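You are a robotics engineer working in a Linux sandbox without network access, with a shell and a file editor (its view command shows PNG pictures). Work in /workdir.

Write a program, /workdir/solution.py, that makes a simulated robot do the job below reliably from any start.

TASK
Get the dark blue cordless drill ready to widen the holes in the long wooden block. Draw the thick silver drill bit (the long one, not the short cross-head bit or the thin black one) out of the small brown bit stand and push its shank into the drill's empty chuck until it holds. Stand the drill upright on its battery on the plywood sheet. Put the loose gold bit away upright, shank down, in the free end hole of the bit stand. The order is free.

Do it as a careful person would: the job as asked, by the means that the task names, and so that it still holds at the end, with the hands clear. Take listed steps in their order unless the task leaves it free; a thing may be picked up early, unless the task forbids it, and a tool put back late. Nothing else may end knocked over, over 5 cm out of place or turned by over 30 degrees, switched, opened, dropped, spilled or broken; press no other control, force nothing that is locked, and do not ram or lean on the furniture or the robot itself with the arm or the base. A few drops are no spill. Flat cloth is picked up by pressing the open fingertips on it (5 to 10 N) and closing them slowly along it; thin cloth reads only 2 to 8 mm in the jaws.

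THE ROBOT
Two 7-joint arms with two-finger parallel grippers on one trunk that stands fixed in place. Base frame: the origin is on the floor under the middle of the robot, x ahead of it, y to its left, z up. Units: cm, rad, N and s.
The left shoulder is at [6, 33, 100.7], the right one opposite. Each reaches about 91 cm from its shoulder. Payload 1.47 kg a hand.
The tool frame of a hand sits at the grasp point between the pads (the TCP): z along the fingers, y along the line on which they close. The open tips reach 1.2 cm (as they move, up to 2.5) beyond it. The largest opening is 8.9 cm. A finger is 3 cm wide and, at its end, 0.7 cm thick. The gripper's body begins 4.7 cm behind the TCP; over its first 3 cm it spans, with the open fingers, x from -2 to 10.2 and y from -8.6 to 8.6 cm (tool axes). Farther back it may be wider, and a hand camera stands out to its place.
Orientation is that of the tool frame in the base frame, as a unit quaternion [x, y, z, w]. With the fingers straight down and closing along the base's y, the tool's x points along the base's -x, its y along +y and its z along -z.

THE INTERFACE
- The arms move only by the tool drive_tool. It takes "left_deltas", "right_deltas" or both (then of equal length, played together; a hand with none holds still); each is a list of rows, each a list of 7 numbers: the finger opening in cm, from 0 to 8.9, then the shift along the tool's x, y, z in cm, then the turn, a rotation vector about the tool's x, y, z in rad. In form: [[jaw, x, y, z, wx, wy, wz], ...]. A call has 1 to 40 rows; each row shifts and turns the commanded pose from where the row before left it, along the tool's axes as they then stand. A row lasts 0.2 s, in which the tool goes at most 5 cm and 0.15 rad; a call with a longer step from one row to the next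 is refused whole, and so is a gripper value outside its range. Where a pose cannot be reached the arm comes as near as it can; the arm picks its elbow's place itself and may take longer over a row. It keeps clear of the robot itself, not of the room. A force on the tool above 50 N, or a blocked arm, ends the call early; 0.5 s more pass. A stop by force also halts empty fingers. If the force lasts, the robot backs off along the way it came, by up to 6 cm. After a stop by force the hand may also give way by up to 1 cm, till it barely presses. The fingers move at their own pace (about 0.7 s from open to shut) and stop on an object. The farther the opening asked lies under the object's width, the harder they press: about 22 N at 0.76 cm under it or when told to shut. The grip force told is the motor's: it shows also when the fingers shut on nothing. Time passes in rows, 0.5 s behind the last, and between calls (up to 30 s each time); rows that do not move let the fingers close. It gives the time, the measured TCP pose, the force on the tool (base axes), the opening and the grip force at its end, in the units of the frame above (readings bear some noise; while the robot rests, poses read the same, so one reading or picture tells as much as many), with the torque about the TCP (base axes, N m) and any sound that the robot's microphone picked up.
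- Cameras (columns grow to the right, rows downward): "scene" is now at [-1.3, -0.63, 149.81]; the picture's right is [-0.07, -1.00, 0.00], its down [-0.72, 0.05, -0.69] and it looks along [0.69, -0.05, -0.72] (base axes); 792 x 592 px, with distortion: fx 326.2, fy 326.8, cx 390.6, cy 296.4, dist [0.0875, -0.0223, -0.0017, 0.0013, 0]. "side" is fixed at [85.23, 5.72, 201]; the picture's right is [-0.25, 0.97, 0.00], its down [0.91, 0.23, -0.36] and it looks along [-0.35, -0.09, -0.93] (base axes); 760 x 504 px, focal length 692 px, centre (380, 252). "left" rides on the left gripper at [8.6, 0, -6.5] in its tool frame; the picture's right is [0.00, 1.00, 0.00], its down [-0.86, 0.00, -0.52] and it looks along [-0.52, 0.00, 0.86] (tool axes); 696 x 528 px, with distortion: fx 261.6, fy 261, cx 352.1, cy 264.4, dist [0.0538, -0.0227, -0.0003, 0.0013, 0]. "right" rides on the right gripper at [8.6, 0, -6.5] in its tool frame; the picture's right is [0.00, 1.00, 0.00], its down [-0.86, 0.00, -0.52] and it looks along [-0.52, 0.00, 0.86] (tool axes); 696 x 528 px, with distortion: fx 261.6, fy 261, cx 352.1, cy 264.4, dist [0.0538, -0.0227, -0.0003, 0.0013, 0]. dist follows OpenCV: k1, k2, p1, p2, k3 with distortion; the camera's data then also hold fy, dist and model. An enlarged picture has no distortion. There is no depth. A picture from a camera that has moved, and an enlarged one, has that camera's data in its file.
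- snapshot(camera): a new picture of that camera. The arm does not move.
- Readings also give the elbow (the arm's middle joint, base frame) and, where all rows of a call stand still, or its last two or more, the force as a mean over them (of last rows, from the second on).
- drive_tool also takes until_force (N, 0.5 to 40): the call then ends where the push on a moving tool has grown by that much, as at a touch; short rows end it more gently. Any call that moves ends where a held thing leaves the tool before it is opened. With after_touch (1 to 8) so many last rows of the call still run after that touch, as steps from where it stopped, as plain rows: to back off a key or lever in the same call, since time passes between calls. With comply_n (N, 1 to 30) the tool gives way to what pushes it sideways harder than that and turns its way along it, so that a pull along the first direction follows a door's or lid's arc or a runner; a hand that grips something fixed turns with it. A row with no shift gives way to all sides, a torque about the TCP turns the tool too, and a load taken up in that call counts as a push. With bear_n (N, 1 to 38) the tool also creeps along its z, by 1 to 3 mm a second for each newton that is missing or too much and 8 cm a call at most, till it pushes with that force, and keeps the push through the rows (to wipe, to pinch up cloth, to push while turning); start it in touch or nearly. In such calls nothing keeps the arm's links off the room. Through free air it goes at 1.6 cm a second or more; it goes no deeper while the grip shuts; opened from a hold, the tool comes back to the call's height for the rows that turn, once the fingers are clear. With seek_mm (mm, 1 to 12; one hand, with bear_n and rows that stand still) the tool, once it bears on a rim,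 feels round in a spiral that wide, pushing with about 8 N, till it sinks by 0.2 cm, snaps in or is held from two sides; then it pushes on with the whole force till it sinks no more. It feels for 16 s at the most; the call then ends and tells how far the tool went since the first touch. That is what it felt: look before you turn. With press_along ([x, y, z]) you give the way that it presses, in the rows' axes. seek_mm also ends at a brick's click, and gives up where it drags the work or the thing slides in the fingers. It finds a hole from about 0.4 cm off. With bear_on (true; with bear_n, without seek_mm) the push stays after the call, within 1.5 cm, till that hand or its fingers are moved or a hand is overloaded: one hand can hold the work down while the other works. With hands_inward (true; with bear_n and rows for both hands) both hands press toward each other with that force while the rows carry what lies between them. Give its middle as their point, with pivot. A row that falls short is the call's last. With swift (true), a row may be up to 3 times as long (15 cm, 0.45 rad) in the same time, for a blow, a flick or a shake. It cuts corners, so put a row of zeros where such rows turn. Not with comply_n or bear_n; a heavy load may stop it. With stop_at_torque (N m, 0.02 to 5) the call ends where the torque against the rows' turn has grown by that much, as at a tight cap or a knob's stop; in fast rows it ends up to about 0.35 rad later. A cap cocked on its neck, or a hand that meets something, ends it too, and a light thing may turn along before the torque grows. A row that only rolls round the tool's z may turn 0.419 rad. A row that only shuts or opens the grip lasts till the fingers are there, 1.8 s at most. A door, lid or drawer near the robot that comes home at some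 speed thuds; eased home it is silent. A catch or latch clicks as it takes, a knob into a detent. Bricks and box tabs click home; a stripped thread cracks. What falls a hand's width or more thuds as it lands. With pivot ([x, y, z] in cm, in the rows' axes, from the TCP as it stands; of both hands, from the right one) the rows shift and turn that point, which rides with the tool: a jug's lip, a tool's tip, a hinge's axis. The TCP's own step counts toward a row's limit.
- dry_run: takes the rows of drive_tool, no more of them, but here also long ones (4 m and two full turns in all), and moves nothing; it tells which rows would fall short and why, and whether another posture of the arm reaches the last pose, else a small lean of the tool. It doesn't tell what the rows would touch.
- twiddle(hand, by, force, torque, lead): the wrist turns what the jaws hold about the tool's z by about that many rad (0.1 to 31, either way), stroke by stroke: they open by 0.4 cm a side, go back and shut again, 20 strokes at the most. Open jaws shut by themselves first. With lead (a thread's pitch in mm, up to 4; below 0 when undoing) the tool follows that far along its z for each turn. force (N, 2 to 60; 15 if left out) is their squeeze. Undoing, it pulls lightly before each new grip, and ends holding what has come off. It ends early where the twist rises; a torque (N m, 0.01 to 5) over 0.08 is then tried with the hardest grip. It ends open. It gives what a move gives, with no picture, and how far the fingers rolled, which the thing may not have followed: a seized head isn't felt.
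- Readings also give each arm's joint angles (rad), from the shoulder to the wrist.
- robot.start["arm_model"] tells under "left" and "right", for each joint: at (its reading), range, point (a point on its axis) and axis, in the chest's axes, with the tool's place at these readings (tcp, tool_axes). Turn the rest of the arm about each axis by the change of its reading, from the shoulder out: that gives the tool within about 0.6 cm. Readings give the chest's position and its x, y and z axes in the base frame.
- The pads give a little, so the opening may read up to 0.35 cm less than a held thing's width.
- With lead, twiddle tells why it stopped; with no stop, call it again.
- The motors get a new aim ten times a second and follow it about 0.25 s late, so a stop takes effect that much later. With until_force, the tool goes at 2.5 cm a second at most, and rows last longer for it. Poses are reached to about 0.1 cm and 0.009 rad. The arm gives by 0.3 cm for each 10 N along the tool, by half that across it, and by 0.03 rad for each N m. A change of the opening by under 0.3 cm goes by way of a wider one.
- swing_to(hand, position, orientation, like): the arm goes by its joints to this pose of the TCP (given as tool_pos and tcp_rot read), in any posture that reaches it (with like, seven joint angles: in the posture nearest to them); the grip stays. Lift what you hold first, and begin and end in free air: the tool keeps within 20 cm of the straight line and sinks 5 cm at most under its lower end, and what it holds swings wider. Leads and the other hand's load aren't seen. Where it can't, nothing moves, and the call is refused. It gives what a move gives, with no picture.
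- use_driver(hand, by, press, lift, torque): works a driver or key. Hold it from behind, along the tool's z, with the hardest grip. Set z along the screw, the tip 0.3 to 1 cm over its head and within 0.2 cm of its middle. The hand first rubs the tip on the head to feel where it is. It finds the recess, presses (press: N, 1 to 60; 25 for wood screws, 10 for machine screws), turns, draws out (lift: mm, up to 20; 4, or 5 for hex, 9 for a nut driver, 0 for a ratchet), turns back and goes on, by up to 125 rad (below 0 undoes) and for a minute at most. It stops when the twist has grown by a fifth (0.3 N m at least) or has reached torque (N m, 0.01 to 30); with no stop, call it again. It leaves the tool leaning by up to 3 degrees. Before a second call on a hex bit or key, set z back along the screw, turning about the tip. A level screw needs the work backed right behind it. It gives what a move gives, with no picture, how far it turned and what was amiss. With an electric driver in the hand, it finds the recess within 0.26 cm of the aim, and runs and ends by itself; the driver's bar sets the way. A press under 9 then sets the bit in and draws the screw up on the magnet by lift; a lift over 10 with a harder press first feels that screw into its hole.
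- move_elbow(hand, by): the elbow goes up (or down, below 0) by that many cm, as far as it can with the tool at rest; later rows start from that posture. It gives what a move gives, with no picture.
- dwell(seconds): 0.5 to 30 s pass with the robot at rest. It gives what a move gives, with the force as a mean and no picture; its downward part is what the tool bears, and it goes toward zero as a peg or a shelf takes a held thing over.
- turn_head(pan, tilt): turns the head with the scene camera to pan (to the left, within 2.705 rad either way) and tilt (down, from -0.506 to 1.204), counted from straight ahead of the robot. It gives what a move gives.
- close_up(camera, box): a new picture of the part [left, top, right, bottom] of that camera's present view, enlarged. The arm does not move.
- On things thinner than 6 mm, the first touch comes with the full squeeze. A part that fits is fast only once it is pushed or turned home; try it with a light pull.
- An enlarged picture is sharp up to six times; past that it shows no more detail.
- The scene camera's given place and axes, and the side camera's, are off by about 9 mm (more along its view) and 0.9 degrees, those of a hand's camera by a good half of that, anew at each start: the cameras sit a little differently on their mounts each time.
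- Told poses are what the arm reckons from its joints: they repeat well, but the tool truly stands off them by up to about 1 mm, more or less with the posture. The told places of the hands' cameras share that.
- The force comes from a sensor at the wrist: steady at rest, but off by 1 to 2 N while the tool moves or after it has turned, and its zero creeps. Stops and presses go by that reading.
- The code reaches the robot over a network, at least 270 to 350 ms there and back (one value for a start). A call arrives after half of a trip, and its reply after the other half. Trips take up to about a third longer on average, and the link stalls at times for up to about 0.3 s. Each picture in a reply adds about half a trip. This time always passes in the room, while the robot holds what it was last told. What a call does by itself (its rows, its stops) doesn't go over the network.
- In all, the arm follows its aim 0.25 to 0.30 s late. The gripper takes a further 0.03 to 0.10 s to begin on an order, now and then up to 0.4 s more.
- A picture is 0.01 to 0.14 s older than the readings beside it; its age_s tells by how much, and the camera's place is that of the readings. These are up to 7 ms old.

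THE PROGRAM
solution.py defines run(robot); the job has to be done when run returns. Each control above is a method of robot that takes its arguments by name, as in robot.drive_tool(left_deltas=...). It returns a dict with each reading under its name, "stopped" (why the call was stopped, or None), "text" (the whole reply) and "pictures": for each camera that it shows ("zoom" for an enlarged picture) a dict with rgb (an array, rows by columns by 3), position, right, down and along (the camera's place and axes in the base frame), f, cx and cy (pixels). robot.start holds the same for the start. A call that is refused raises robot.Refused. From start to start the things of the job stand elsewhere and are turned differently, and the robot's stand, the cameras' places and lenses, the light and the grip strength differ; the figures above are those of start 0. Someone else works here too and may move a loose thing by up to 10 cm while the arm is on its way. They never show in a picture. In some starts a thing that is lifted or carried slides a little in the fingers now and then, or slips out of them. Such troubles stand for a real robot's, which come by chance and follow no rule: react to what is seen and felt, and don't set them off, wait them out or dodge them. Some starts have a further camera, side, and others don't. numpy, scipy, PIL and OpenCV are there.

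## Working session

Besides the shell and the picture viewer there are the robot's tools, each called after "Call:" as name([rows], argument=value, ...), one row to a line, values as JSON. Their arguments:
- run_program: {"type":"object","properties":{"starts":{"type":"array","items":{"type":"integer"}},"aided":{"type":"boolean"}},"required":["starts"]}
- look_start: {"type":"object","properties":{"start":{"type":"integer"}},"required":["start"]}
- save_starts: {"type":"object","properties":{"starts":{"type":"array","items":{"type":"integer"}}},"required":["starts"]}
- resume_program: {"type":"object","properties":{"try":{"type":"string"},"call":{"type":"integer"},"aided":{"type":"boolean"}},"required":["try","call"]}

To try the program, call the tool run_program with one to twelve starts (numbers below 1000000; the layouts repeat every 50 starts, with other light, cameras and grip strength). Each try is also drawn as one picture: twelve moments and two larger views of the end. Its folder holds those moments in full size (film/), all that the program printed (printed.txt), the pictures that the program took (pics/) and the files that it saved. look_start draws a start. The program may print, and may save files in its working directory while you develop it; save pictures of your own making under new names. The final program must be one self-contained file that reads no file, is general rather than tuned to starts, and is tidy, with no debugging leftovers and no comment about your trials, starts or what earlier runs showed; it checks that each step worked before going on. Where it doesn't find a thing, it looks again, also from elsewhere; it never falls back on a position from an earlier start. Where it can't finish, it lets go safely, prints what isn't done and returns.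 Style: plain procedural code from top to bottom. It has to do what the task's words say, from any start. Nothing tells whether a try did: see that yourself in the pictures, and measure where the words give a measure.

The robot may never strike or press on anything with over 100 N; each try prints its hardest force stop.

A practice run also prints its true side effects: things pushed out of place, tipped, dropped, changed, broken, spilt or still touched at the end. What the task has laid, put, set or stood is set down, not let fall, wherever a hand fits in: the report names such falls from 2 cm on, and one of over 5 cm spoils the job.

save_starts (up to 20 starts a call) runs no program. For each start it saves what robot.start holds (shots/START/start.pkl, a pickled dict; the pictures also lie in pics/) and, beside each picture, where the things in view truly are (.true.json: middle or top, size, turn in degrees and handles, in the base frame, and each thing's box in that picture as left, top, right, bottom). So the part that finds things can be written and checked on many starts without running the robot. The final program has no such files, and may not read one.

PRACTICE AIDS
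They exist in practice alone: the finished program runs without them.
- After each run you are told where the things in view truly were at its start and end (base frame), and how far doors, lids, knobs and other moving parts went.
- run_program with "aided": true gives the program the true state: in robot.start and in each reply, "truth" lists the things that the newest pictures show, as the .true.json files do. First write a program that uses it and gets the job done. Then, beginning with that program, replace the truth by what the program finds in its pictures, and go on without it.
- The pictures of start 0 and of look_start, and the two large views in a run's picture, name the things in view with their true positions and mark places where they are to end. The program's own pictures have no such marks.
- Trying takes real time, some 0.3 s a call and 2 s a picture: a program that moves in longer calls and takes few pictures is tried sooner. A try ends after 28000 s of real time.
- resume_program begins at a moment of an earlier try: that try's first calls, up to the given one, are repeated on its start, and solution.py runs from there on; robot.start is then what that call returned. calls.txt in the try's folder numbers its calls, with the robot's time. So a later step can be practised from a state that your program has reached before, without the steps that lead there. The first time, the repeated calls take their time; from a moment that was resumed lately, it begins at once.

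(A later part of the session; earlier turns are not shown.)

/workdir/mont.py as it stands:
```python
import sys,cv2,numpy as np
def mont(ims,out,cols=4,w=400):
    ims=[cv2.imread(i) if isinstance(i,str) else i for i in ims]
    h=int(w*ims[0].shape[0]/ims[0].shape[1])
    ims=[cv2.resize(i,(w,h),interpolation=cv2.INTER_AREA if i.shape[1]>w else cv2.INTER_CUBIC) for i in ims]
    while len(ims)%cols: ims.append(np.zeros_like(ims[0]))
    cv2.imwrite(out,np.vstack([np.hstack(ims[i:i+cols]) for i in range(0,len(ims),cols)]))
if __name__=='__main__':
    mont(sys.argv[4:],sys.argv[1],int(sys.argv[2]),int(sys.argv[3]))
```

View /workdir/v/a.jpg

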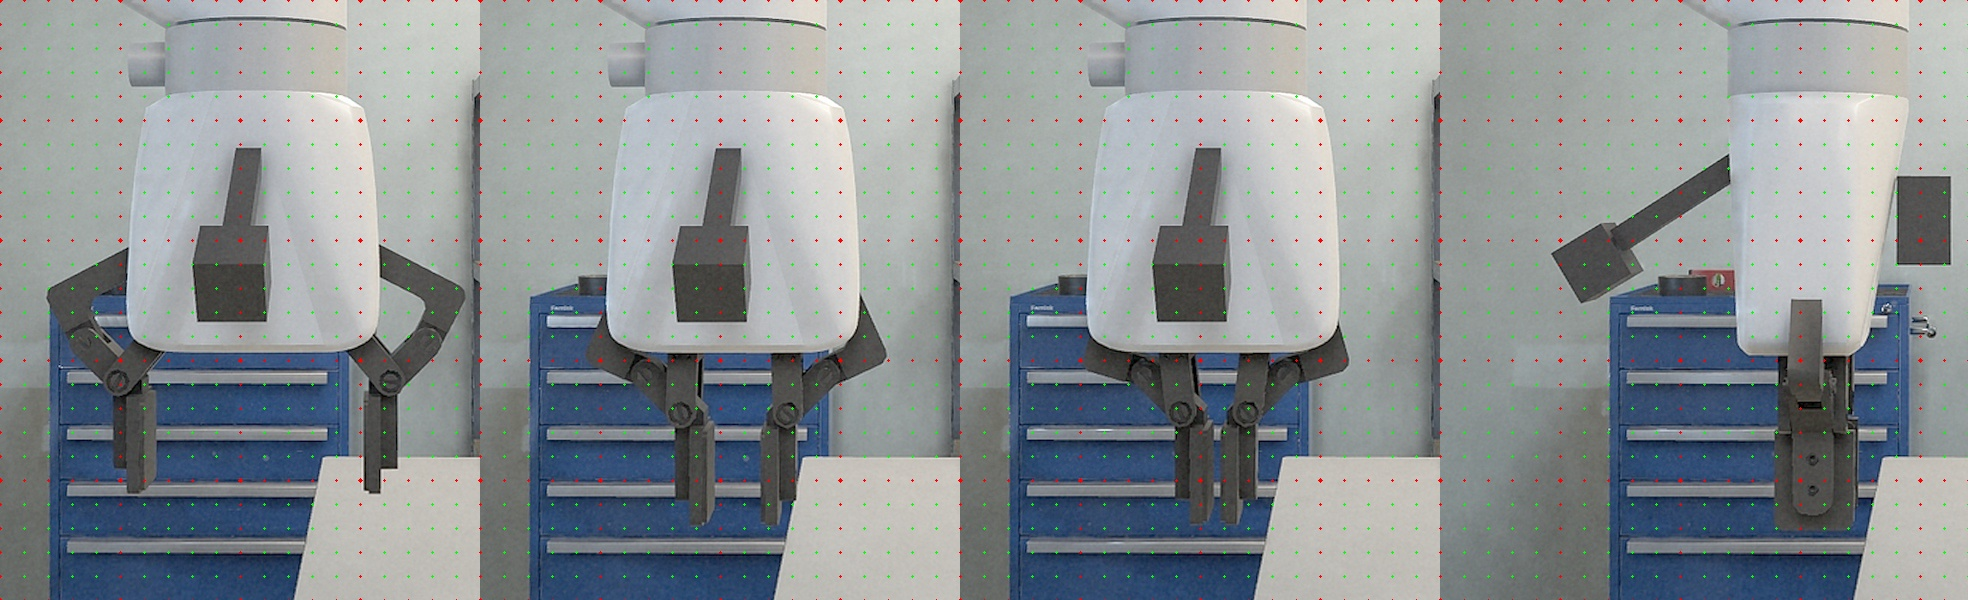

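View /workdir/v/b.jpg

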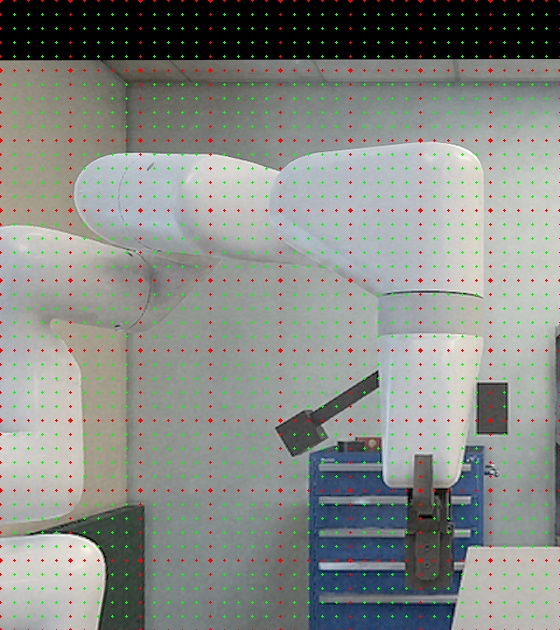

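View /workdir/runs/005_start0/film.png

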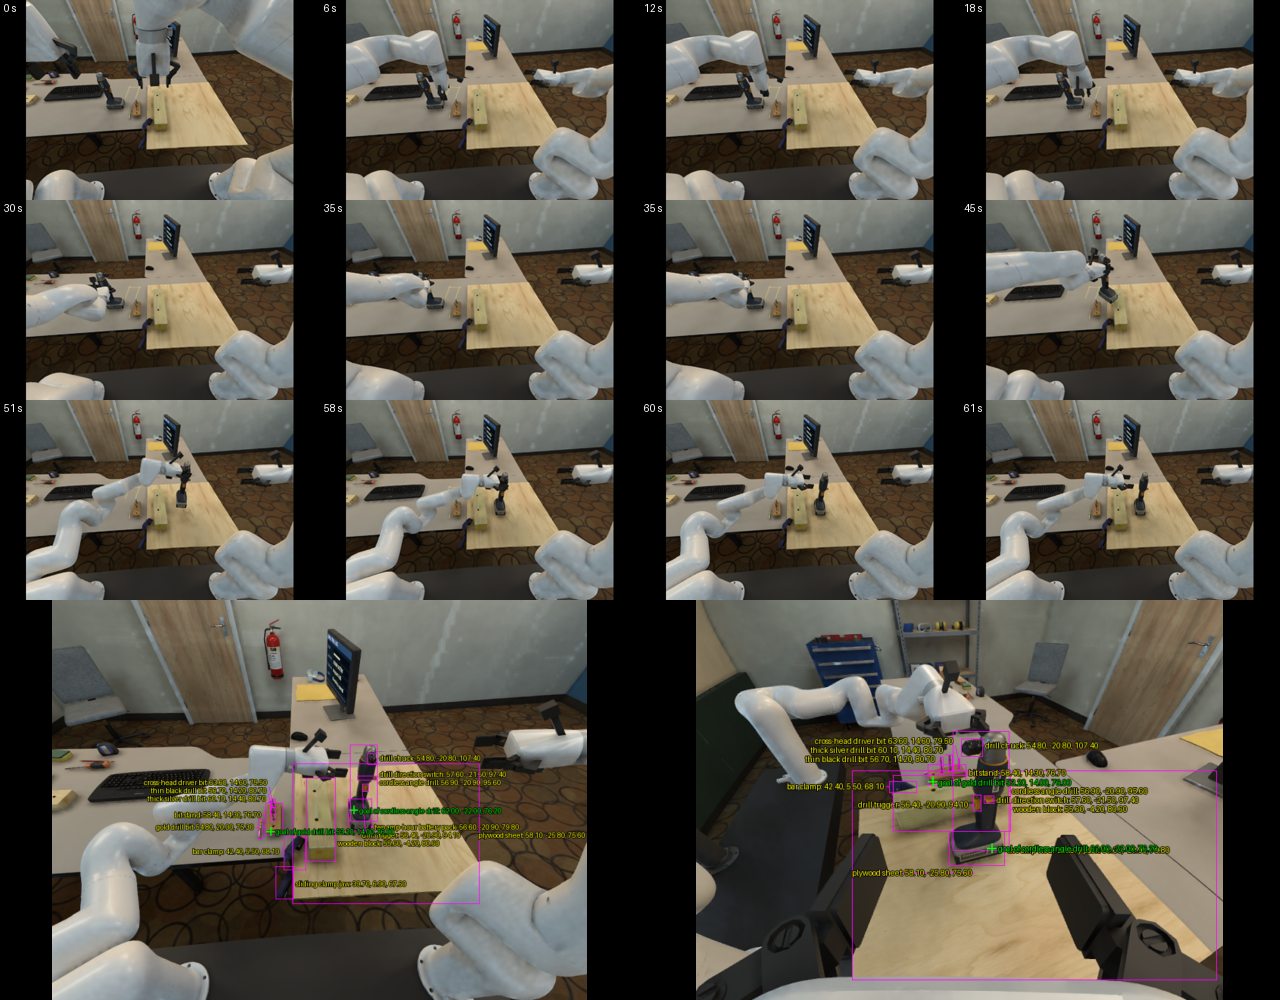

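```bash
mkdir -p /workdir/src && cd /workdir && cat > src/a_head.py <<'E'
"""Stand the drill on the plywood, fit the silver bit into its chuck and put the gold bit away.

Lengths are in cm in the base frame; a pose is a pair (position, rotation matrix).
"""
import itertools

import cv2
import numpy as np
from scipy import ndimage
from scipy.optimize import least_squares, minimize
from scipy.spatial.transform import Rotation

UP = np.array([0.0, 0.0, 1.0])
WIDE = 8.9                      # largest finger opening
FINGER_END = 2.45               # tips of nearly shut fingers beyond the TCP


class Trouble(Exception):
    """A step did not work."""


E
cat > src/b_geom.py <<'E'
# ---------------------------------------------------------------- geometry

def unit(v):
    v = np.asarray(v, float)
    return v / np.linalg.norm(v, axis=-1, keepdims=True)


def turn(axis, angle):
    return Rotation.from_rotvec(np.multiply.outer(angle, axis)).as_matrix()


def turn_between(first, second):
    """The rotation vector, in the first frame's axes, that leads to the second."""
    return Rotation.from_matrix(first.T @ second).as_rotvec()


def apply(rotations, vectors):
    return np.einsum('...ij,...j->...i', rotations, vectors)


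def heading(yaw):
    return np.stack([np.cos(yaw), np.sin(yaw), np.zeros_like(yaw)], -1)


def yaw_of(v):
    return np.arctan2(v[1], v[0])


def wrap(angle):
    return (angle + np.pi) % (2 * np.pi) - np.pi


def pointing(yaw, pitch, roll=0.0):
    """Tool axes with the fingers toward yaw and pitch below level; without roll the camera is on top."""
    return Rotation.from_euler('ZYZ', [yaw, np.pi / 2 + pitch, np.pi + roll]).as_matrix()


def between(first, second, step, swing):
    """Evenly spaced poses after the first up to the second."""
    shift, spin = second[0] - first[0], turn_between(first[1], second[1])
    count = int(max(np.linalg.norm(shift) / step, np.linalg.norm(spin) / swing)) + 1
    return [(first[0] + shift * part, first[1] @ turn(spin, part)) for part in np.arange(1, count + 1) / count]


# ---------------------------------------------------------------- arm model and clearance

def forward(model, joints):
    """TCP, tool axes, joint points and joint axes for rows of joint angles."""
    joints = np.atleast_2d(joints)
    rotation, shift = np.tile(np.eye(3), (len(joints), 1, 1)), np.zeros((len(joints), 3))
    points, axes = [], []
    for point, axis, angles in zip(model['point'], model['axis'], (joints - model['at']).T):
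        points.append(rotation @ point + shift)
        axes.append(rotation @ axis)
        rotation = rotation @ turn(axis, angles)
        shift = points[-1] - rotation @ point
    return rotation @ model['tcp'] + shift, rotation @ model['tool_axes'].T, np.stack(points, 1), np.stack(axes, 1)


def angle_about(axis, u, v):
    return np.arctan2(np.cross(u, v) @ axis, np.sum(u * v, -1) - (u @ axis) * (v @ axis))


def two_turns(a, b, u, v, sign):
    """Angles about the square axes b and then a that take u to v, and whether there are any."""
    rest = np.sum(u * u, -1) - (v @ a) ** 2 - (u @ b) ** 2
    middle = np.outer(v @ a, a) + np.outer(u @ b, b) + np.outer(sign * np.sqrt(np.maximum(rest, 0)), np.cross(a, b))
    return angle_about(a, middle, v), angle_about(b, u, middle), rest >= 0


def postures(model, pose):
    """Joint angles that reach a pose, sampled over the last joint's range."""
    axis, point = model['axis'], model['point']
    low, high = model['range'].T
    grid = np.meshgrid(np.linspace(low[6], high[6], 120) - model['at'][6], [1, -1], [1, -1])
    q7, wrist_side, shoulder_side = (g.ravel() for g in grid)
    whole, last = pose[1] @ model['tool_axes'], turn(axis[6], q7)
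    span = last @ (whole.T @ (point[0] - pose[0]) + model['tcp'] - point[6]) + point[6] - point[5]
    upper, fore = point[0] - point[3], point[5] - point[3]
    cosine = (upper @ upper + fore @ fore - np.sum(span * span, 1)) / (2 * np.linalg.norm(upper) * np.linalg.norm(fore))
    bend = angle_about(axis[3], upper, fore)
    q4 = np.sign(bend) * np.arccos(np.clip(cosine, -1, 1)) - bend
    q6, q5, solved = two_turns(-axis[5], -axis[4], turn(axis[3], -q4) @ upper - fore, span, wrist_side)
    root = whole @ (turn(axis[3], q4) @ turn(axis[4], q5) @ turn(axis[5], q6) @ last).transpose(0, 2, 1)
    q1, q2, _ = two_turns(axis[0], axis[1], np.tile(axis[2], (len(root), 1)), root @ axis[2], shoulder_side)
    q3 = angle_about(axis[2], axis[1], (turn(axis[0], q1) @ turn(axis[1], q2)).transpose(0, 2, 1) @ root @ axis[1])
    joints = (np.column_stack([q1, q2, q3, q4, q5, q6, q7]) + model['at'] - low) % (2 * np.pi) + low
    return joints[solved & (abs(cosine) < 1) & (joints > low + 0.2).all(1) & (joints < high - 0.2).all(1)]


def follow(model, joints, pose):
    """Least joint motion to a nearby pose, and what is still missing from it."""
    for _ in range(3):
        tcp, tool, points, axes = forward(model, joints)
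        miss = np.hstack([(pose[0] - tcp) / 30, np.cross(tool, pose[1][None], axis=1).sum(2) / 2])
        effect = np.concatenate([np.cross(axes, tcp[:, None] - points) / 30, axes], 2)
        damped = effect.transpose(0, 2, 1) @ effect + 0.002 * np.eye(6)
        joints = joints + (effect @ np.linalg.solve(damped, miss[..., None]))[..., 0]
    return joints, np.linalg.norm(miss, axis=1)


def hand_balls(opening):
    """Balls (x, y, z, radius in tool axes) that cover the gripper and its camera."""
    half = opening / 2
    side = [(x, half + 0.4, z, 0.45) for x in (-1.1, 1.1) for z in (2.0, 0.7, -0.6)]
    side += [(0, half + 0.8, -2, 1.3), (0, half + 2.4, -3.4, 1.1), (0, 4.4 + 0.73 * half, -4.8, 1.0),
             (0, 2.9, -7, 2.7), (0, 2.2, -10, 3.3), (0, 1.4, -13.5, 3.9)]
    middle = [(0, 0, -7, 2.7), (0, 0, -17, 4.6), (0, 0, -21, 4.4), (0, 0, -25.5, 5), (9, 0, -8.3, 2.3), (5.5, 0, -11, 1.3)]
    return np.array(side + [(x, -y, z, r) for x, y, z, r in side] + middle)


def arm_balls(model, joints, opening):
    """Centres and radii of the balls that cover the hand and, with room to spare, the arm."""
    tcp, tool, points, axes = forward(model, joints)
    hand = hand_balls(opening)
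    elbow, wrist = points[:, 3], points[:, 5]
    fore = axes[:, 4] * np.sum((elbow - wrist) * axes[:, 4], 1, keepdims=True)
    links = [(elbow, 10), ((elbow + points[:, 0]) / 2, 9), (wrist + fore, 8), (wrist + 0.75 * fore, 8), (wrist + 0.5 * fore, 8)]
    links += [(wrist + part * fore + side * axes[:, 5], 6.5) for part in (0, 0.25) for side in (-4, 4)]
    centres = np.concatenate([tcp[:, None] + hand[:, :3] @ tool.transpose(0, 2, 1), np.stack([c for c, _ in links], 1)], 1)
    return centres, np.r_[hand[:, 3], [r for _, r in links]]


def room_gap(world, centres, radii, ignore=()):
    """Least distance from balls to the desk and the known things, each an upright box."""
    gap = centres[..., 2] - world['desk'] + np.where(radii < 0.5, 3, 0)
    for name, (top, half, yaw) in world['boxes'].items():
        if name not in ignore:
            local = (centres - top) @ turn(UP, yaw)
            outside = np.concatenate([abs(local[..., :2]) - half, local[..., 2:]], -1)
            gap = np.minimum(gap, np.linalg.norm(np.maximum(outside, 0), axis=-1) + np.minimum(outside.max(-1), 0))
    return (gap - radii).min(-1)


def arm_gap(world, hand, joints, opening, ignore=()):
    """Least distance of an arm in these postures from the room and from the other arm."""
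    centres, radii = arm_balls(world['model'][hand], joints, opening)
    other = 'right' if hand == 'left' else 'left'
    others, sizes = arm_balls(world['model'][other], joints_now(world, other), world['read'][other + '_opening'])
    apart = np.linalg.norm(centres[:, :, None] - others[0], axis=-1) - radii[:, None] - sizes
    return np.minimum(room_gap(world, centres, radii, ignore), apart.min((1, 2)))


def strain(model, joints):
    """How awkward postures are: near joint limits, stretched out, or with the elbow low."""
    low, high = model['range'].T
    near = np.maximum(0.55 - np.minimum(joints - low, high - joints), 0)
    points = forward(model, joints)[2]
    sag = np.maximum(points[:, 0, 2] + 10 - points[:, 3, 2], 0)
    return (25 * (near ** 2).sum(1) + 25 * np.maximum(0.85 - joints[:, 3], 0) ** 2 + 0.3 * joints[:, 2] ** 2
            + 0.05 * sag ** 2 + 100 * (near.max(1) > 0.37))


def rate_path(world, hand, path, opening, ignore=(), starts=None):
    """The best posture from which the arm can go straight from pose to pose, and its cost."""
    model = world['model'][hand]
    if starts is None:
        starts = postures(model, path[0])
        if len(starts) == 0:
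            return None, np.inf
        starts = starts[np.argsort(strain(model, starts))[:40]]
    joints, gap, worst = starts, arm_gap(world, hand, starts, opening, ignore), strain(model, starts)
    for first, second in zip(path, path[1:]):
        for pose in between(first, second, 3.0, 0.12):
            after, miss = follow(model, joints, pose)
            jerk = np.maximum(abs(after - joints).max(1) - 0.25, 0)
            worst = np.maximum(worst, strain(model, after) + 30 * jerk + 100 * (miss > 0.01))
            joints, gap = after, np.minimum(gap, arm_gap(world, hand, after, opening, ignore))
    cost = worst + 2 * np.maximum(2 - gap, 0) ** 2 + 100 * (gap < 0.2)
    cost += 0.04 * ((starts - joints_now(world, hand)) ** 2).sum(1)
    return starts[cost.argmin()], cost.min()


def choose_path(world, hand, options, opening, ignore=()):
    """Of (own cost, path, tag) options, the best as (posture, path, tag, cost)."""
    best = (None, None, None, 90)
    balls = hand_balls(opening)
    for own, path, tag in sorted(options, key=lambda option: option[0]):
        gap = min(room_gap(world, place + balls[:, :3] @ tool.T, balls[:, 3], ignore) for place, tool in path)
        if gap > 0.2 and own + 2 * max(2 - gap, 0) ** 2 < best[3] - 0.3:
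            start, cost = rate_path(world, hand, path, opening, ignore)
            if own + cost < best[3]:
                best = (start, path, tag, own + cost)
    if best[0] is None:
        raise Trouble(f'the {hand} arm has no clear way there')
    return best


# ---------------------------------------------------------------- moving

def joints_now(world, hand):
    return np.array(world['read'][hand + '_joint angles'])


def pose_now(world, hand):
    read = world['read']
    return np.array(read[hand + '_tool_pos']), Rotation.from_quat(read[hand + '_tcp_rot']).as_matrix()


def force_now(world, hand):
    return np.array(world['read'][hand + '_contact_force'])


def play(world, hand, rows, **options):
    """Run rows without their finger opening; tell whether the call was stopped."""
    rows = [[world['jaw'][hand], *map(float, row)] for row in rows]
    for first in range(0, len(rows), 40):
        world['read'] = world['robot'].drive_tool(**{hand + '_deltas': rows[first:first + 40]}, **options)
        if world['read']['stopped']:
            return True
    return False


def rest(world, hand, rows=2):
    play(world, hand, [np.zeros(6)] * rows)


def set_jaw(world, hand, opening):
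    world['jaw'][hand] = opening
    rest(world, hand, 3)
    return world['read'][hand + '_opening']


def glide(world, hand, path, step=3.0, swing=0.1, **options):
    """Go straight from pose to pose; tell whether the move was stopped."""
    poses = [pose_now(world, hand)]
    for pose in path:
        poses += between(poses[-1], pose, step, swing)
    rows = [np.r_[a[1].T @ (b[0] - a[0]), turn_between(a[1], b[1])] for a, b in zip(poses, poses[1:])]
    return play(world, hand, rows, **options)


def shift_by(world, hand, shift, step=2.0, **options):
    place, tool = pose_now(world, hand)
    return glide(world, hand, [(place + shift, tool)], step, **options)


def travel(world, hand, goal):
    """Go by the joints to a posture, on a detour where the direct way is not clear."""
    model, start = world['model'][hand], joints_now(world, hand)
    opening = world['read'][hand + '_opening']
    low, high = model['range'].T
    random = np.random.default_rng(0)
    ends = arm_gap(world, hand, [start, goal], opening)
    wanted = np.minimum(np.minimum(ends[0] + 0.3 * np.arange(40), ends[1] + 0.3 * np.arange(40)[::-1]) - 0.5, 9)
    best, least = None, np.inf
    for spread in np.linspace(0, 0.8, 150):
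        via = np.clip((start + goal) / 2 + spread * random.normal(size=7), low + 0.25, high - 0.25)
        way = np.vstack([np.linspace(start, via, 20), np.linspace(via, goal, 20)])
        gap = arm_gap(world, hand, way, opening)
        tcp = forward(model, way)[0]
        detour = np.linalg.norm(np.diff(tcp, axis=0), axis=1).sum() - np.linalg.norm(tcp[-1] - tcp[0])
        cost = max((wanted - gap).max(), 0) + spread + 0.03 * detour
        if cost < least and gap.min() > min(ends.min() - 0.5, 2):
            best, least = way, cost
        if least < spread + 0.3:
            break
    if best is None:
        raise Trouble(f'the {hand} arm has no clear way to its next posture')
    done = 0
    while done < 39:
        for stop in range(39, done, -1):
            tcp, tool = forward(model, best[done:stop + 1])[:2]
            straight = abs(best[done:stop + 1] - np.linspace(best[done], best[stop], len(tcp))).max() < 0.08
            bulge = np.linalg.norm(tcp - np.linspace(tcp[0], tcp[-1], len(tcp)), axis=1).max()
            if straight and bulge < 15 and tcp[:, 2].min() > min(tcp[0, 2], tcp[-1, 2]) - 3:
                break
        world['read'] = world['robot'].swing_to(hand=hand, position=tcp[-1].tolist(), like=best[stop].tolist(),
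                                                orientation=Rotation.from_matrix(tool[-1]).as_quat().tolist())
        if world['read']['stopped']:
            raise Trouble(f'the {hand} arm was stopped on its way')
        done = stop


def reach(world, hand, options, opening, ignore=()):
    """Bring the hand to the beginning of the best of these paths; give that path and its tag."""
    start, path, tag, _ = choose_path(world, hand, options, opening, ignore)
    travel(world, hand, start)
    return path, tag


def new_world(robot):
    start = robot.start
    models = {}
    for hand in ('left', 'right'):
        model = {key: np.array(value, float) for key, value in start['arm_model'][hand].items()}
        model['axis'] = unit(model['axis'])
        model['point'] += start['chest position']
        model['tcp'] += start['chest position']
        models[hand] = model
    return {'robot': robot, 'read': start, 'model': models, 'jaw': {'left': WIDE, 'right': WIDE}, 'boxes': {}, 'desk': 75.0}


E
cat > src/dbg.py <<'E'


# ---- development wrapper
import pickle, time, sys
np.set_printoptions(precision=2, suppress=True, linewidth=170)
class Spy:
    def __init__(s, r): s.r=r; s.start=r.start; s.Refused=r.Refused; s.n=0; s.last=r.start; s.log=[]
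    def __getattr__(s, name):
        f=getattr(s.r,name)
        def g(**k):
            st=[]; fr=sys._getframe(1)
            while fr and fr.f_code.co_name not in('run','real_run'): st.append(fr.f_code.co_name); fr=fr.f_back
            try: r=f(**k)
            except s.Refused as e:
                print('   # REFUSED',name,e); raise
            s.n+=1
            h=k.get('hand') or ('left' if 'left_deltas' in k else 'right' if 'right_deltas' in k else None)
            if 't' in r: s.last=r
            s.log.append((s.n,name,{a:b for a,b in r.items() if a!='pictures'}))
            if h and 't' in r:
                ex={a:b for a,b in r.items() if a not in s.start and 'joints allow' not in a}
                print('   #',s.n,'<'.join(st[:4]),h[0],'t',r['t'],r[h+'_tool_pos'],'F',r[h+'_contact_force'],'op',r[h+'_opening'],r[h+'_finger_force'],'q',np.array(r[h+'_joint angles']).round(1),(r['stopped'] or '')[:150],ex or '')
            elif name in('snapshot','close_up'): print('   #',s.n,name,k)
            return r
        return g
def T(world,n):
    return [t for t in world['read']['truth'] if n in t['name']][0]
def tell(world,*names):
    for t in world['read'].get('truth',[]):
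        if any(n in t['name'] for n in names): print('   T',{k:v for k,v in t.items() if k in('name','centre','yaw','tilt','foot_top_z','now','axis','pivot')})
E
cat > x3.py <<'E'
def project(c,P):
    d=np.atleast_2d(P)-c['position']; X=np.c_[d@c['right'],d@c['down'],d@c['along']]
    K=np.array([[c['f'],0,c['cx']],[0,c.get('fy',c['f']),c['cy']],[0,0,1.]])
    return cv2.projectPoints(X,np.zeros(3),np.zeros(3),K,np.array(c.get('dist',np.zeros(5)),float))[0][:,0]
def look(w,cam,P,half):
    c=w['robot'].snapshot(camera=cam)['pictures'][cam]
    u,v=project(c,P)[0]; H,W=c['rgb'].shape[:2]; hh=half*H/W
    u=np.clip(u,half,W-half); v=np.clip(v,hh,H-hh)
    w['robot'].close_up(camera=cam,box=[int(u-half),int(v-hh),int(u+half),int(v+hh)])
r_=np.radians
def run(robot):
    robot=Spy(robot); w=new_world(robot)
    w['boxes']={'block':(np.array([55.6,-4.2,85.1]),np.array([18,4.5]),0.),'drill':(np.array([65,33.5,108.1]),np.array([3.5,5]),0.),'stand':(np.array([60,14.3,85.5]),np.array([4,.5]),0.)}
    reach(w,'right',[(0,[(np.array([42,-50,112.]),pointing(r_(60),r_(30)))],0)],WIDE)
    g=np.array([65,35.1,100.8]); e=np.array([58,-22,102.]); op=[]
    for a in (0,10,20,30):
        R=pointing(r_(a),r_(12)); R2=pointing(r_(a-105),r_(12))
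        op.append((a*.01,[(g-10*R[:,2],R),(g,R),(g+13*UP,R),(e+12*UP,R2),(e,R2),(e-10*R2[:,2],R2)],a))
    t=time.process_time()
    for o in op: print(o[2],rate_path(w,'left',o[1],WIDE,['drill']))
    print(time.process_time()-t)
    p,a=reach(w,'left',op,WIDE,['drill'])
    glide(w,'left',[p[1]],2); rest(w,'left',4); set_jaw(w,'left',0)
    glide(w,'left',[p[2]],1.5); rest(w,'left',8); tell(w,'cordless')
    glide(w,'left',[p[3],(p[4][0]+2*UP,p[4][1])],2,0.06); rest(w,'left',8); tell(w,'cordless')
    shift_by(w,'left',-4*UP,0.2,until_force=6); tell(w,'cordless')
    shift_by(w,'left',-1.5*UP,0.08,until_force=14,comply_n=1.5); tell(w,'cordless')
    rest(w,'left',3)
    set_jaw(w,'left',WIDE); tell(w,'cordless')
    glide(w,'left',[p[5]],2)
    d=T(w,'chuck'); ax=unit(d['axis']); c=np.array(d['pivot'])-2.4*ax
    w['boxes']['drill']=(c+1.6*ax+2*UP,np.array([5,3.5]),yaw_of(ax))
    g=c-5.4*UP; R=pointing(yaw_of(ax)-r_(90),r_(12))
    p,a=reach(w,'right',[(0,[(g-10*R[:,2],R),(g,R)],0)],WIDE,['drill']) if 0 else (0,0)
    b=np.array([60.15,14.4,83.7]); set_jaw(w,'left',2.4)
    p,a=reach(w,'left',[(0,[(b+8*UP,pointing(r_(y),r_(90))),(b,pointing(r_(y),r_(90)))],y) for y in(3,183)],2.4,['stand'])
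    glide(w,'left',[p[1]],1,until_force=5); set_jaw(w,'left',0); tell(w,'silver')
    glide(w,'left',[p[0]],0.7); tell(w,'silver')
    P,Rr=pose_now(w,'left'); look(w,'left',P+Rr[:,2]*4,90); tell(w,'silver')
    pr,a=reach(w,'right',[(0,[(g-10*R[:,2],R),(g,R)],0)],WIDE,['drill'])
    glide(w,'right',[pr[1]],2); set_jaw(w,'right',0); tell(w,'cordless','chuck')
    d=T(w,'chuck'); ax=unit(d['axis']); m=np.array(d['pivot'])+3.4*ax
    op=[(abs(ro)*.01,[(m+ax*(7.7+5),pointing(yaw_of(-ax),0,r_(ro))),(m+ax*5,pointing(yaw_of(-ax),0,r_(ro)))],ro) for ro in(0,45,-45,90,-90)]
    for o in op: print(o[2],rate_path(w,'left',o[1],0.8,['drill']))
    p,a=reach(w,'left',op,0.8,['drill'])
    rest(w,'left'); look(w,'left',m+2.5*ax,70)
    glide(w,'left',[(m+ax*8.7+[0,0.15,0.1],p[0][1])],1); rest(w,'left')
    look(w,'left',m,58); look(w,'right',m+ax,140); look(w,'scene',m,66); rest(w,'left'); tell(w,'silver','chuck')
    shift_by(w,'left',-ax*3,0.1,until_force=3); tell(w,'silver','chuck')
    play(w,'left',[np.zeros(6)]*5,bear_n=20,seek_mm=5); print(w['read']['text']); tell(w,'silver','chuck')
    look(w,'right',m+ax,140)
    rest(w,'left',4);tell(w,'silver','chuck')
    shift_by(w,'left',ax*1,0.05,until_force=5); tell(w,'silver','chuck')
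    set_jaw(w,'left',3); shift_by(w,'left',ax*8); tell(w,'silver','chuck')
    set_jaw(w,'right',WIDE); glide(w,'right',[pr[0]],2); tell(w,'silver','chuck','cordless')
    look(w,'right',m+ax,140)
E
cat src/a_head.py src/b_geom.py src/dbg.py x3.py > solution.py
```

```text
(no output)
```

Call:
run_program(starts=[0], aided=true)

```text
start 0: the program ran to its end; ended at 120 s after 52 calls; force stops 0; side effects: none; picture: runs/006_start0/film.png
truly, at the start (base frame, cm): drill chuck middle [65.0, 31.0, 106.2], turned to -0.0 degrees (shut 0.0, open 360.0); cordless angle drill middle [65.0, 33.1, 94.4], turned -90.0 degrees; plywood sheet top [62.0, -22.0, 76.2], turned 90.0 degrees; gold drill bit middle [54.8, 20.0, 75.3], turned 90.0 degrees; first bit stand hole top [53.2, 14.0, 76.0], turned -177.0 degrees
truly, at the end (base frame, cm): drill chuck middle [55.2, -20.7, 107.4], turned to 0.5 degrees (shut 0.0, open 360.0); cordless angle drill middle [57.2, -21.2, 95.6], turned 165.0 degrees; plywood sheet top [62.0, -22.0, 76.2], turned 90.0 degrees; gold drill bit middle [54.8, 20.0, 75.3], turned 90.0 degrees; first bit stand hole top [53.2, 14.0, 76.0], turned -177.0 degrees; thick silver drill bit middle [51.0, -19.6, 107.4], turned 75.0 degrees; drill direction switch middle [57.8, -21.9, 97.4], slid to 0.5 (shut -0.5, open 0.5); drill trigger middle [56.8, -21.1, 94.1], slid to -0.0 (shut 0.0, open 0.7); two amp-hour battery pack middle [56.9, -21.1, 79.8], turned 165.0 degrees; plywood sheet middle [58.2, -25.9, 75.6], turned 90.0 degrees; wooden block middle [55.7, -4.3, 80.6], turned 90.0 degrees; bar clamp middle [42.4, 5.5, 68.1], turned 152.0 degrees; thin black drill bit middle [56.7, 14.2, 80.7], turned -177.0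 degrees
truly, parts that move: drill chuck turns from 0 (shut) to 360 (open) degrees: -0 at the start, -0 to 0.5 on the way, 0.5 at the end; sliding clamp jaw slides from 0 (shut) to 135 (open) mm: 41.7 at the start, 41.7 to 41.7 on the way, 41.7 at the end; drill trigger slides from 0 (shut) to 7 (open) mm: -0 at the start, -0 to -0 on the way, -0 at the end; drill direction switch slides from -5 (shut) to 5 (open) mm: 5 at the start, 5 to 5 on the way, 5 at the end; clamp pump lever turns from 0 (shut) to 19 (open) degrees: -0 at the start, -0 to -0 on the way, -0 at the end; f-one key slides from 0 (shut) to 4 (open) mm: -0 at the start, -0 to -0 on the way, -0 at the end; accent key slides from 0 (shut) to 4 (open) mm: -0 at the start, -0 to -0 on the way, -0 at the end
.3 -1.  -0.6]  {'left_mean force': [2.29, 0.56, -2.56], 'right_mean force': [-3.41, 0.98, -0.2]}
   T {'name': 'drill chuck', 'centre': [55.6, -20.8, 107.5], 'axis': [-0.97, 0.26, 0.01], 'pivot': [57.2, -21.2, 107.5], 'now': 0.4}
   T {'name': 'thick silver drill bit', 'centre': [51.5, -19.7, 107.6], 'yaw': 73.0, 'tilt': 89, 'foot_top_z': [107.0, 108.2]}
   # 46 play<glide<shift_by l t 111.5 [49.0, -19.09, 107.46] F [0.2, 0.5, -3.7] op 0.73 21.0 q [ 1.5  0.7 -0.3  1.6  1.2 -1.  -0.6] stopped in row 9 (left hand): the force on the tool changed by as much as was asked; the commanded pose now lies on the row's line, as far along as th {'stopped in row 9 (left hand)': "the force on the tool changed by as much as was asked; the commanded pose now lies on the row's line, as far along as the tool got"}
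   T {'name': 'drill chuck', 'centre': [55.4, -20.8, 107.5], 'axis': [-0.97, 0.26, 0.01], 'pivot': [57.0, -21.2, 107.4], 'now': 0.5}
   T {'name': 'thick silver drill bit', 'centre': [51.3, -19.7, 107.5], 'yaw': 74.0, 'tilt': 89, 'foot_top_z': [106.9, 108.1]}
   # 47 play<rest<set_jaw l t 113.1 [49.0, -19.06, 107.57] F [-0.1, 0.3, 0.0] op 2.97 0.1 q [ 1.5  0.7 -0.3  1.6  1.2 -1.  -0.6]  {'left_mean force': [-0.09, 0.17, -0.69], 'right_mean force': [-2.77, -0.01, -0.39]}
   # 48 play<glide<shift_by l t 115.0 [41.31, -17.0, 107.55] F [0.1, 0.2, -0.3] op 2.97 0.1 q [ 1.6  0.6 -0.3  1.8  1.3 -1.2 -0.6]  
   T {'name': 'drill chuck', 'centre': [55.4, -20.7, 107.4], 'axis': [-0.97, 0.26, 0.01], 'pivot': [57.0, -21.2, 107.4], 'now': 0.5}
   T {'name': 'thick silver drill bit', 'centre': [51.2, -19.6, 107.5], 'yaw': 74.0, 'tilt': 90, 'foot_top_z': [106.9, 108.0]}
   # 49 play<rest<set_jaw r t 116.9 [59.28, -21.81, 102.07] F [-0.3, -0.1, -0.2] op 8.88 0.0 q [-0.6  0.2  0.4  2.1  1.4  1.3 -2.3]  {'left_mean force': [-0.13, -0.02, -0.2], 'right_mean force': [-0.72, 0.03, -0.24]}
   # 50 play<glide r t 118.8 [56.34, -31.0, 104.11] F [-0.2, 0.1, -0.2] op 8.88 0.1 q [-0.7  0.2  0.3  2.   1.3  1.6 -2.2]  
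   T {'name': 'drill chuck', 'centre': [55.2, -20.7, 107.4], 'axis': [-0.97, 0.26, 0.0], 'pivot': [56.8, -21.1, 107.4], 'now': 0.5}
   T {'name': 'cordless angle drill', 'centre': [57.2, -21.2, 95.6], 'yaw': 165.0, 'tilt': 0, 'foot_top_z': [81.8, 109.3]}
   T {'name': 'thick silver drill bit', 'centre': [51.0, -19.6, 107.4], 'yaw': 75.0, 'tilt': 90, 'foot_top_z': [106.9, 107.9]}
   # 51 snapshot {'camera': 'right'}
   # 52 close_up {'camera': 'right', 'box': [92, 68, 372, 280]}
```

```bash
cd /workdir; grep -v -e '^right_' -e '^left_[tjeom]' -e '^chest' -e snapshot -e close_up runs/006_start0/printed.txt | sed -e 's/the force on the tool changed.*/TOUCH/' -e "s/'right_mean force'/R/; s/'left_mean force'/L/; s/, 'foot_top_z.*//; s/'name': //; s/'centre': //" | cut -c1-330 | head -75;  P=runs/006_start0/pics; ls $P | grep png | tr '\n' ' '; python3 mont.py v/a.jpg 3 600 $(ls $P/*zoom.png | head -6)
```

```text
   # 1 travel<reach r t 3.1 [41.97, -50.0, 111.98] F [-0.4, 0.1, -0.2] op 8.88 0.0 q [-1.  -0.1  0.   2.   0.9  1.8 -2.1]  
0 (array([-1.31, -1.2 ,  1.27,  2.7 ,  2.62,  0.85, -1.67]), np.float64(2.9023265638406066))
10 (array([-1.25, -1.27,  1.37,  2.6 ,  2.66,  0.52, -1.51]), np.float64(3.3058962358132082))
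20 (array([-1.26, -1.29,  1.47,  2.45,  2.59,  0.21, -1.31]), np.float64(3.1297001719527024))
30 (array([ 1.5 ,  0.42, -1.01,  2.43,  1.3 , -0.86, -0.33]), np.float64(5.779741582441422))
1.067122361
   # 2 travel<reach l t 8.8 [39.26, 11.78, 97.83] F [-0.5, -1.1, -0.1] op 8.88 0.0 q [ 0.1 -0.6  0.3  2.7  1.   0.7 -1.6]  
   # 3 travel<reach l t 11.7 [55.17, 35.12, 102.88] F [0.1, -1.1, -0.4] op 8.88 0.1 q [-1.3 -1.2  1.3  2.7  2.6  0.8 -1.7]  
   # 4 play<glide l t 13.8 [65.01, 35.07, 100.79] F [-0.2, -1.4, -0.2] op 8.88 0.1 q [-1.7 -1.2  1.5  2.4  2.7  0.8 -1.7]  
   # 5 play<rest l t 15.4 [65.01, 35.07, 100.79] F [-0.2, -1.0, -0.2] op 8.88 0.1 q [-1.7 -1.2  1.5  2.4  2.7  0.8 -1.7]  {L: [-0.16, -1.02, -0.28], R: [-0.41, 0.17, 0.0]}
   # 6 play<rest<set_jaw l t 17.3 [65.0, 34.98, 100.8] F [-0.9, -3.5, 0.0] op 5.85 21.9 q [-1.6 -1.2  1.5  2.4  2.7  0.8 -1.7]  {L: [-0.72, -2.62, -0.13], R: [-0.28, 0.11, 0.02]}
   # 7 play<glide l t 20.8 [65.06, 35.21, 113.75] F [0.2, -1.1, -15.3] op 5.77 20.5 q [-1.6 -1.   1.2  2.2  2.3  0.7 -1.5]  
   # 8 play<rest l t 23.4 [65.05, 35.22, 113.72] F [-0.2, -0.8, -15.4] op 5.77 20.0 q [-1.6 -1.   1.2  2.2  2.3  0.7 -1.5]  {L: [-0.15, -0.98, -15.45], R: [-0.25, 0.02, 0.0]}
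   T {'cordless angle drill', [65.3, 33.6, 106.9], 'yaw': -89.0, 'tilt': 5
   # 9 play<glide l t 31.6 [57.79, -21.94, 104.01] F [0.1, -0.5, -15.1] op 5.6 21.3 q [-2.  -1.1  2.   1.2  2.3  1.7 -1.8]  
   # 10 play<rest l t 34.1 [57.84, -22.01, 103.99] F [-0.1, -0.7, -15.2] op 5.6 21.6 q [-2.1 -1.1  2.   1.2  2.3  1.7 -1.8]  {L: [-0.03, -0.68, -15.21], R: [-0.45, -0.02, -0.17]}
   T {'cordless angle drill', [56.4, -21.3, 96.3], 'yaw': 167.0, 'tilt': 5
   # 11 play<glide<shift_by l t 36.1 [57.9, -21.91, 103.87] F [0.9, 0.2, -11.4] op 5.6 21.5 q [-2.1 -1.1  2.   1.2  2.3  1.7 -1.8] stopped in row 5 (left hand): TOUCH
   T {'cordless angle drill', [56.5, -21.3, 96.2], 'yaw': 167.0, 'tilt': 5
   # 12 play<glide<shift_by l t 39.2 [57.98, -21.93, 103.7] F [0.4, 0.5, -8.9] op 5.6 21.2 q [-2.1 -1.1  2.   1.2  2.3  1.7 -1.8] stopped in row 12 (left hand): TOUCH
   T {'cordless angle drill', [56.4, -21.3, 96.0], 'yaw': 166.0, 'tilt': 4
   # 13 play<rest l t 40.7 [58.03, -21.88, 103.69] F [-0.3, 0.3, -11.5] op 5.6 22.3 q [-2.1 -1.1  2.   1.2  2.3  1.7 -1.8]  {L: [-0.22, 0.31, -11.35], R: [-0.3, 0.28, -0.22]}
   # 14 play<rest<set_jaw l t 43.4 [58.01, -21.89, 103.58] F [0.2, 0.0, 0.1] op 8.85 0.0 q [-2.1 -1.1  2.   1.2  2.3  1.7 -1.8]  {L: [0.16, -0.21, -1.12], R: [-0.35, 0.3, -0.19]}
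   T {'cordless angle drill', [57.0, -21.0, 95.6], 'yaw': 165.0, 'tilt': 0
   # 15 play<glide l t 45.3 [60.6, -12.6, 104.1] F [-0.1, -0.5, 0.1] op 8.85 0.0 q [-2.1 -1.1  1.9  1.3  2.3  1.9 -1.9]  
   # 16 play<rest<set_jaw l t 47.4 [60.61, -12.61, 104.05] F [0.0, -0.3, 0.1] op 2.44 0.0 q [-2.1 -1.1  1.9  1.3  2.3  1.9 -1.9]  {L: [0.06, -0.12, 0.07], R: [-0.14, 0.19, 0.03]}
   # 17 travel<reach l t 50.8 [58.1, 16.88, 99.31] F [-0.4, -0.2, 0.0] op 2.44 0.0 q [-1.  -0.   1.1  2.1  0.8  0.7 -1.7]  
   # 18 travel<reach l t 53.1 [60.15, 14.39, 91.66] F [0.1, 0.8, -0.1] op 2.44 0.0 q [-0.2  0.5  0.7  1.7 -0.3  1.1 -2.5]  
   # 19 play<glide l t 57.2 [60.16, 14.43, 83.75] F [0.0, 0.0, 0.1] op 2.44 0.1 q [-0.2  0.6  0.6  1.8 -0.4  0.9 -2.5]  
   # 20 play<rest<set_jaw l t 58.9 [60.14, 14.44, 83.77] F [0.0, 0.1, 0.1] op 0.81 21.9 q [-0.2  0.6  0.6  1.8 -0.4  0.9 -2.5]  {L: [0.04, 0.03, 0.18], R: [-0.43, 0.11, -0.18]}
   T {'thick silver drill bit', [60.2, 14.5, 80.8], 'yaw': -177.0, 'tilt': 0
   # 21 play<glide l t 62.2 [60.21, 14.34, 91.75] F [0.6, 0.3, -0.2] op 0.81 22.0 q [-0.2  0.5  0.7  1.7 -0.3  1.1 -2.5]  
   T {'thick silver drill bit', [60.2, 14.4, 88.7], 'yaw': -177.0, 'tilt': 0
   T {'thick silver drill bit', [60.2, 14.4, 88.7], 'yaw': -177.0, 'tilt': 0
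   # 24 travel<reach r t 64.7 [56.38, -30.93, 104.04] F [-0.3, -0.4, -0.2] op 8.88 0.1 q [-0.7  0.2  0.3  2.   1.3  1.6 -2.2]  
   # 25 play<glide r t 66.6 [58.97, -21.52, 102.07] F [-0.3, -0.3, 0.1] op 8.88 0.1 q [-0.6  0.2  0.4  2.1  1.4  1.3 -2.3]  
   # 26 play<rest<set_jaw r t 68.5 [58.91, -21.56, 102.06] F [-3.3, -0.4, 0.6] op 5.85 21.6 q [-0.6  0.2  0.4  2.1  1.4  1.3 -2.3]  {L: [-0.04, 0.17, -0.39], R: [-2.25, -0.38, 0.36]}
   T {'drill chuck', [55.1, -20.5, 107.4], 'axis': [-0.97, 0.26, 0.0], 'pivot': [56.7, -20.9, 107.4], 'now': -0.0}
   T {'cordless angle drill', [57.0, -21.0, 95.6], 'yaw': 165.0, 'tilt': 0
0 (array([ 1.66,  0.62, -0.37,  1.86,  1.31, -1.12, -0.59]), np.float64(0.7022817483509051))
45 (array([ 1.73,  0.63, -0.46,  1.86,  1.34, -1.08, -1.36]), np.float64(0.6452294346560669))
-45 (array([ 1.59,  0.6 , -0.28,  1.85,  1.28, -1.16,  0.18]), np.float64(0.8665626542507012))
90 (array([ 1.57,  0.6 , -0.25,  1.85,  1.28, -1.17, -2.18]), np.float64(0.6013653358883659))
-90 (array([ 0.55,  0.17,  0.73,  2.15, -2.03,  1.23, -2.39]), np.float64(0.31538293786566557))
   # 27 travel<reach l t 72.5 [64.08, -7.29, 123.73] F [0.1, -0.7, -0.4] op 0.81 22.4 q [ 1.1  0.2 -0.6  1.8 -0.3 -0.2 -1.3]  
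   # 28 travel<reach l t 75.9 [41.09, -16.7, 107.33] F [0.0, -1.0, -0.7] op 0.81 21.8 q [ 1.6  0.6 -0.3  1.9  1.3 -1.1 -0.6]  
   # 29 play<rest l t 77.2 [41.13, -16.7, 107.36] F [0.0, -0.9, -0.6] op 0.81 21.6 q [ 1.6  0.6 -0.3  1.9  1.3 -1.1 -0.6]  {L: [0.03, -0.94, -0.61], R: [-2.43, 0.21, 0.01]}
   # 32 play<glide l t 79.8 [44.99, -17.58, 107.56] F [0.0, -0.9, -0.6] op 0.81 22.0 q [ 1.6  0.7 -0.3  1.8  1.3 -1.1 -0.6]  
   # 33 play<rest l t 81.1 [44.98, -17.56, 107.57] F [0.0, -0.9, -0.7] op 0.81 21.8 q [ 1.6  0.7 -0.3  1.8  1.3 -1.1 -0.6]  {L: [-0.03, -0.89, -0.71], R: [-1.9, 0.22, -0.13]}
   # 40 play<rest l t 85.5 [44.98, -17.57, 107.57] F [0.0, -0.8, -0.9] op 0.81 21.8 q [ 1.6  0.7 -0.3  1.8  1.3 -1.1 -0.6]  {L: [0.04, -0.86, -0.76], R: [-1.88, 0.3, -0.28]}
   T {'drill chuck', [55.1, -20.5, 107.4], 'axis': [-0.97, 0.26, 0.0], 'pivot': [56.7, -20.9, 107.4], 'now': -0.0}
   T {'thick silver drill bit', [47.9, -18.4, 107.6], 'yaw': -164.0, 'tilt': 91
   # 41 play<glide<shift_by l t 89.1 [46.02, -17.93, 107.53] F [-0.6, 0.2, -0.2] op 0.81 22.2 q [ 1.5  0.7 -0.3  1.7  1.3 -1.1 -0.6] stopped in row 14 (left hand): TOUCH
   T {'drill chuck', [55.2, -20.5, 107.4], 'axis': [-0.97, 0.26, 0.0], 'pivot': [56.7, -20.9, 107.4], 'now': -0.0}
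   T {'thick silver drill bit', [49.0, -18.7, 107.6], 'yaw': -163.0, 'tilt': 91
   # 42 play l t 106.1 [49.2, -19.09, 107.51] F [0.8, 0.4, -1.9] op 0.73 22.2 q [ 1.5  0.8 -0.3  1.6  1.2 -1.  -0.6] stopped in row 5 (left hand): it sank and bears again, or is held from two sides; the commanded pose is now the measured one {L: [-7.75, 2.87, -0.15], R: [5.86, -0.84, -0.13], 'the left tool went since the first t
t: 106.1
left_contact_force: [0.8, 0.4, -1.9]
left_finger_force: 22.2
left joints allow a turn about the tool's z of: [2.443, -3.84]
the left tool went since the first touch: [3.05, -1.04, -0.04]
head pan, tilt: [-0.07, 0.806]
heard: snap
stopped in row 5 (left hand): it sank and bears again, or is held from two sides; the commanded pose is now the measured one
   T {'drill chuck', [55.6, -20.8, 107.5], 'axis': [-0.97, 0.26, 0.01], 'pivot': [57.2, -21.2, 107.5], 'now': 0.3}
   T {'thick silver drill bit', [51.5, -19.7, 107.6], 'yaw': 73.0, 'tilt': 89
   # 45 play<rest l t 108.7 [49.19, -19.13, 107.51] F [2.3, 0.5, -2.7] op 0.73 21.6 q [ 1.5  0.8 -0.3  1.6  1.3 -1.  -0.6]  {L: [2.29, 0.56, -2.56], R: [-3.41, 0.98, -0.2]}
   T {'drill chuck', [55.6, -20.8, 107.5], 'axis': [-0.97, 0.26, 0.01], 'pivot': [57.2, -21.2, 107.5], 'now': 0.4}
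   T {'thick silver drill bit', [51.5, -19.7, 107.6], 'yaw': 73.0, 'tilt': 89
   # 46 play<glide<shift_by l t 111.5 [49.0, -19.09, 107.46] F [0.2, 0.5, -3.7] op 0.73 21.0 q [ 1.5  0.7 -0.3  1.6  1.2 -1.  -0.6] stopped in row 9 (left hand): TOUCH
   T {'drill chuck', [55.4, -20.8, 107.5], 'axis': [-0.97, 0.26, 0.01], 'pivot': [57.0, -21.2, 107.4], 'now': 0.5}
   T {'thick silver drill bit', [51.3, -19.7, 107.5], 'yaw': 74.0, 'tilt': 89
   # 47 play<rest<set_jaw l t 113.1 [49.0, -19.06, 107.57] F [-0.1, 0.3, 0.0] op 2.97 0.1 q [ 1.5  0.7 -0.3  1.6  1.2 -1.  -0.6]  {L: [-0.09, 0.17, -0.69], R: [-2.77, -0.01, -0.39]}
   # 48 play<glide<shift_by l t 115.0 [41.31, -17.0, 107.55] F [0.1, 0.2, -0.3] op 2.97 0.1 q [ 1.6  0.6 -0.3  1.8  1.3 -1.2 -0.6]  
   T {'drill chuck', [55.4, -20.7, 107.4], 'axis': [-0.97, 0.26, 0.01], 'pivot': [57.0, -21.2, 107.4], 'now': 0.5}
000_left.png 000_right.png 000_scene.png 000_side.png 031_left.png 032_zoom.png 041_left.png 042_zoom.png 046_left.png 047_zoom.png 048_right.png 049_zoom.png 050_scene.png 051_zoom.png 057_right.png 058_zoom.png 066_right.png 068_zoom.png 
```

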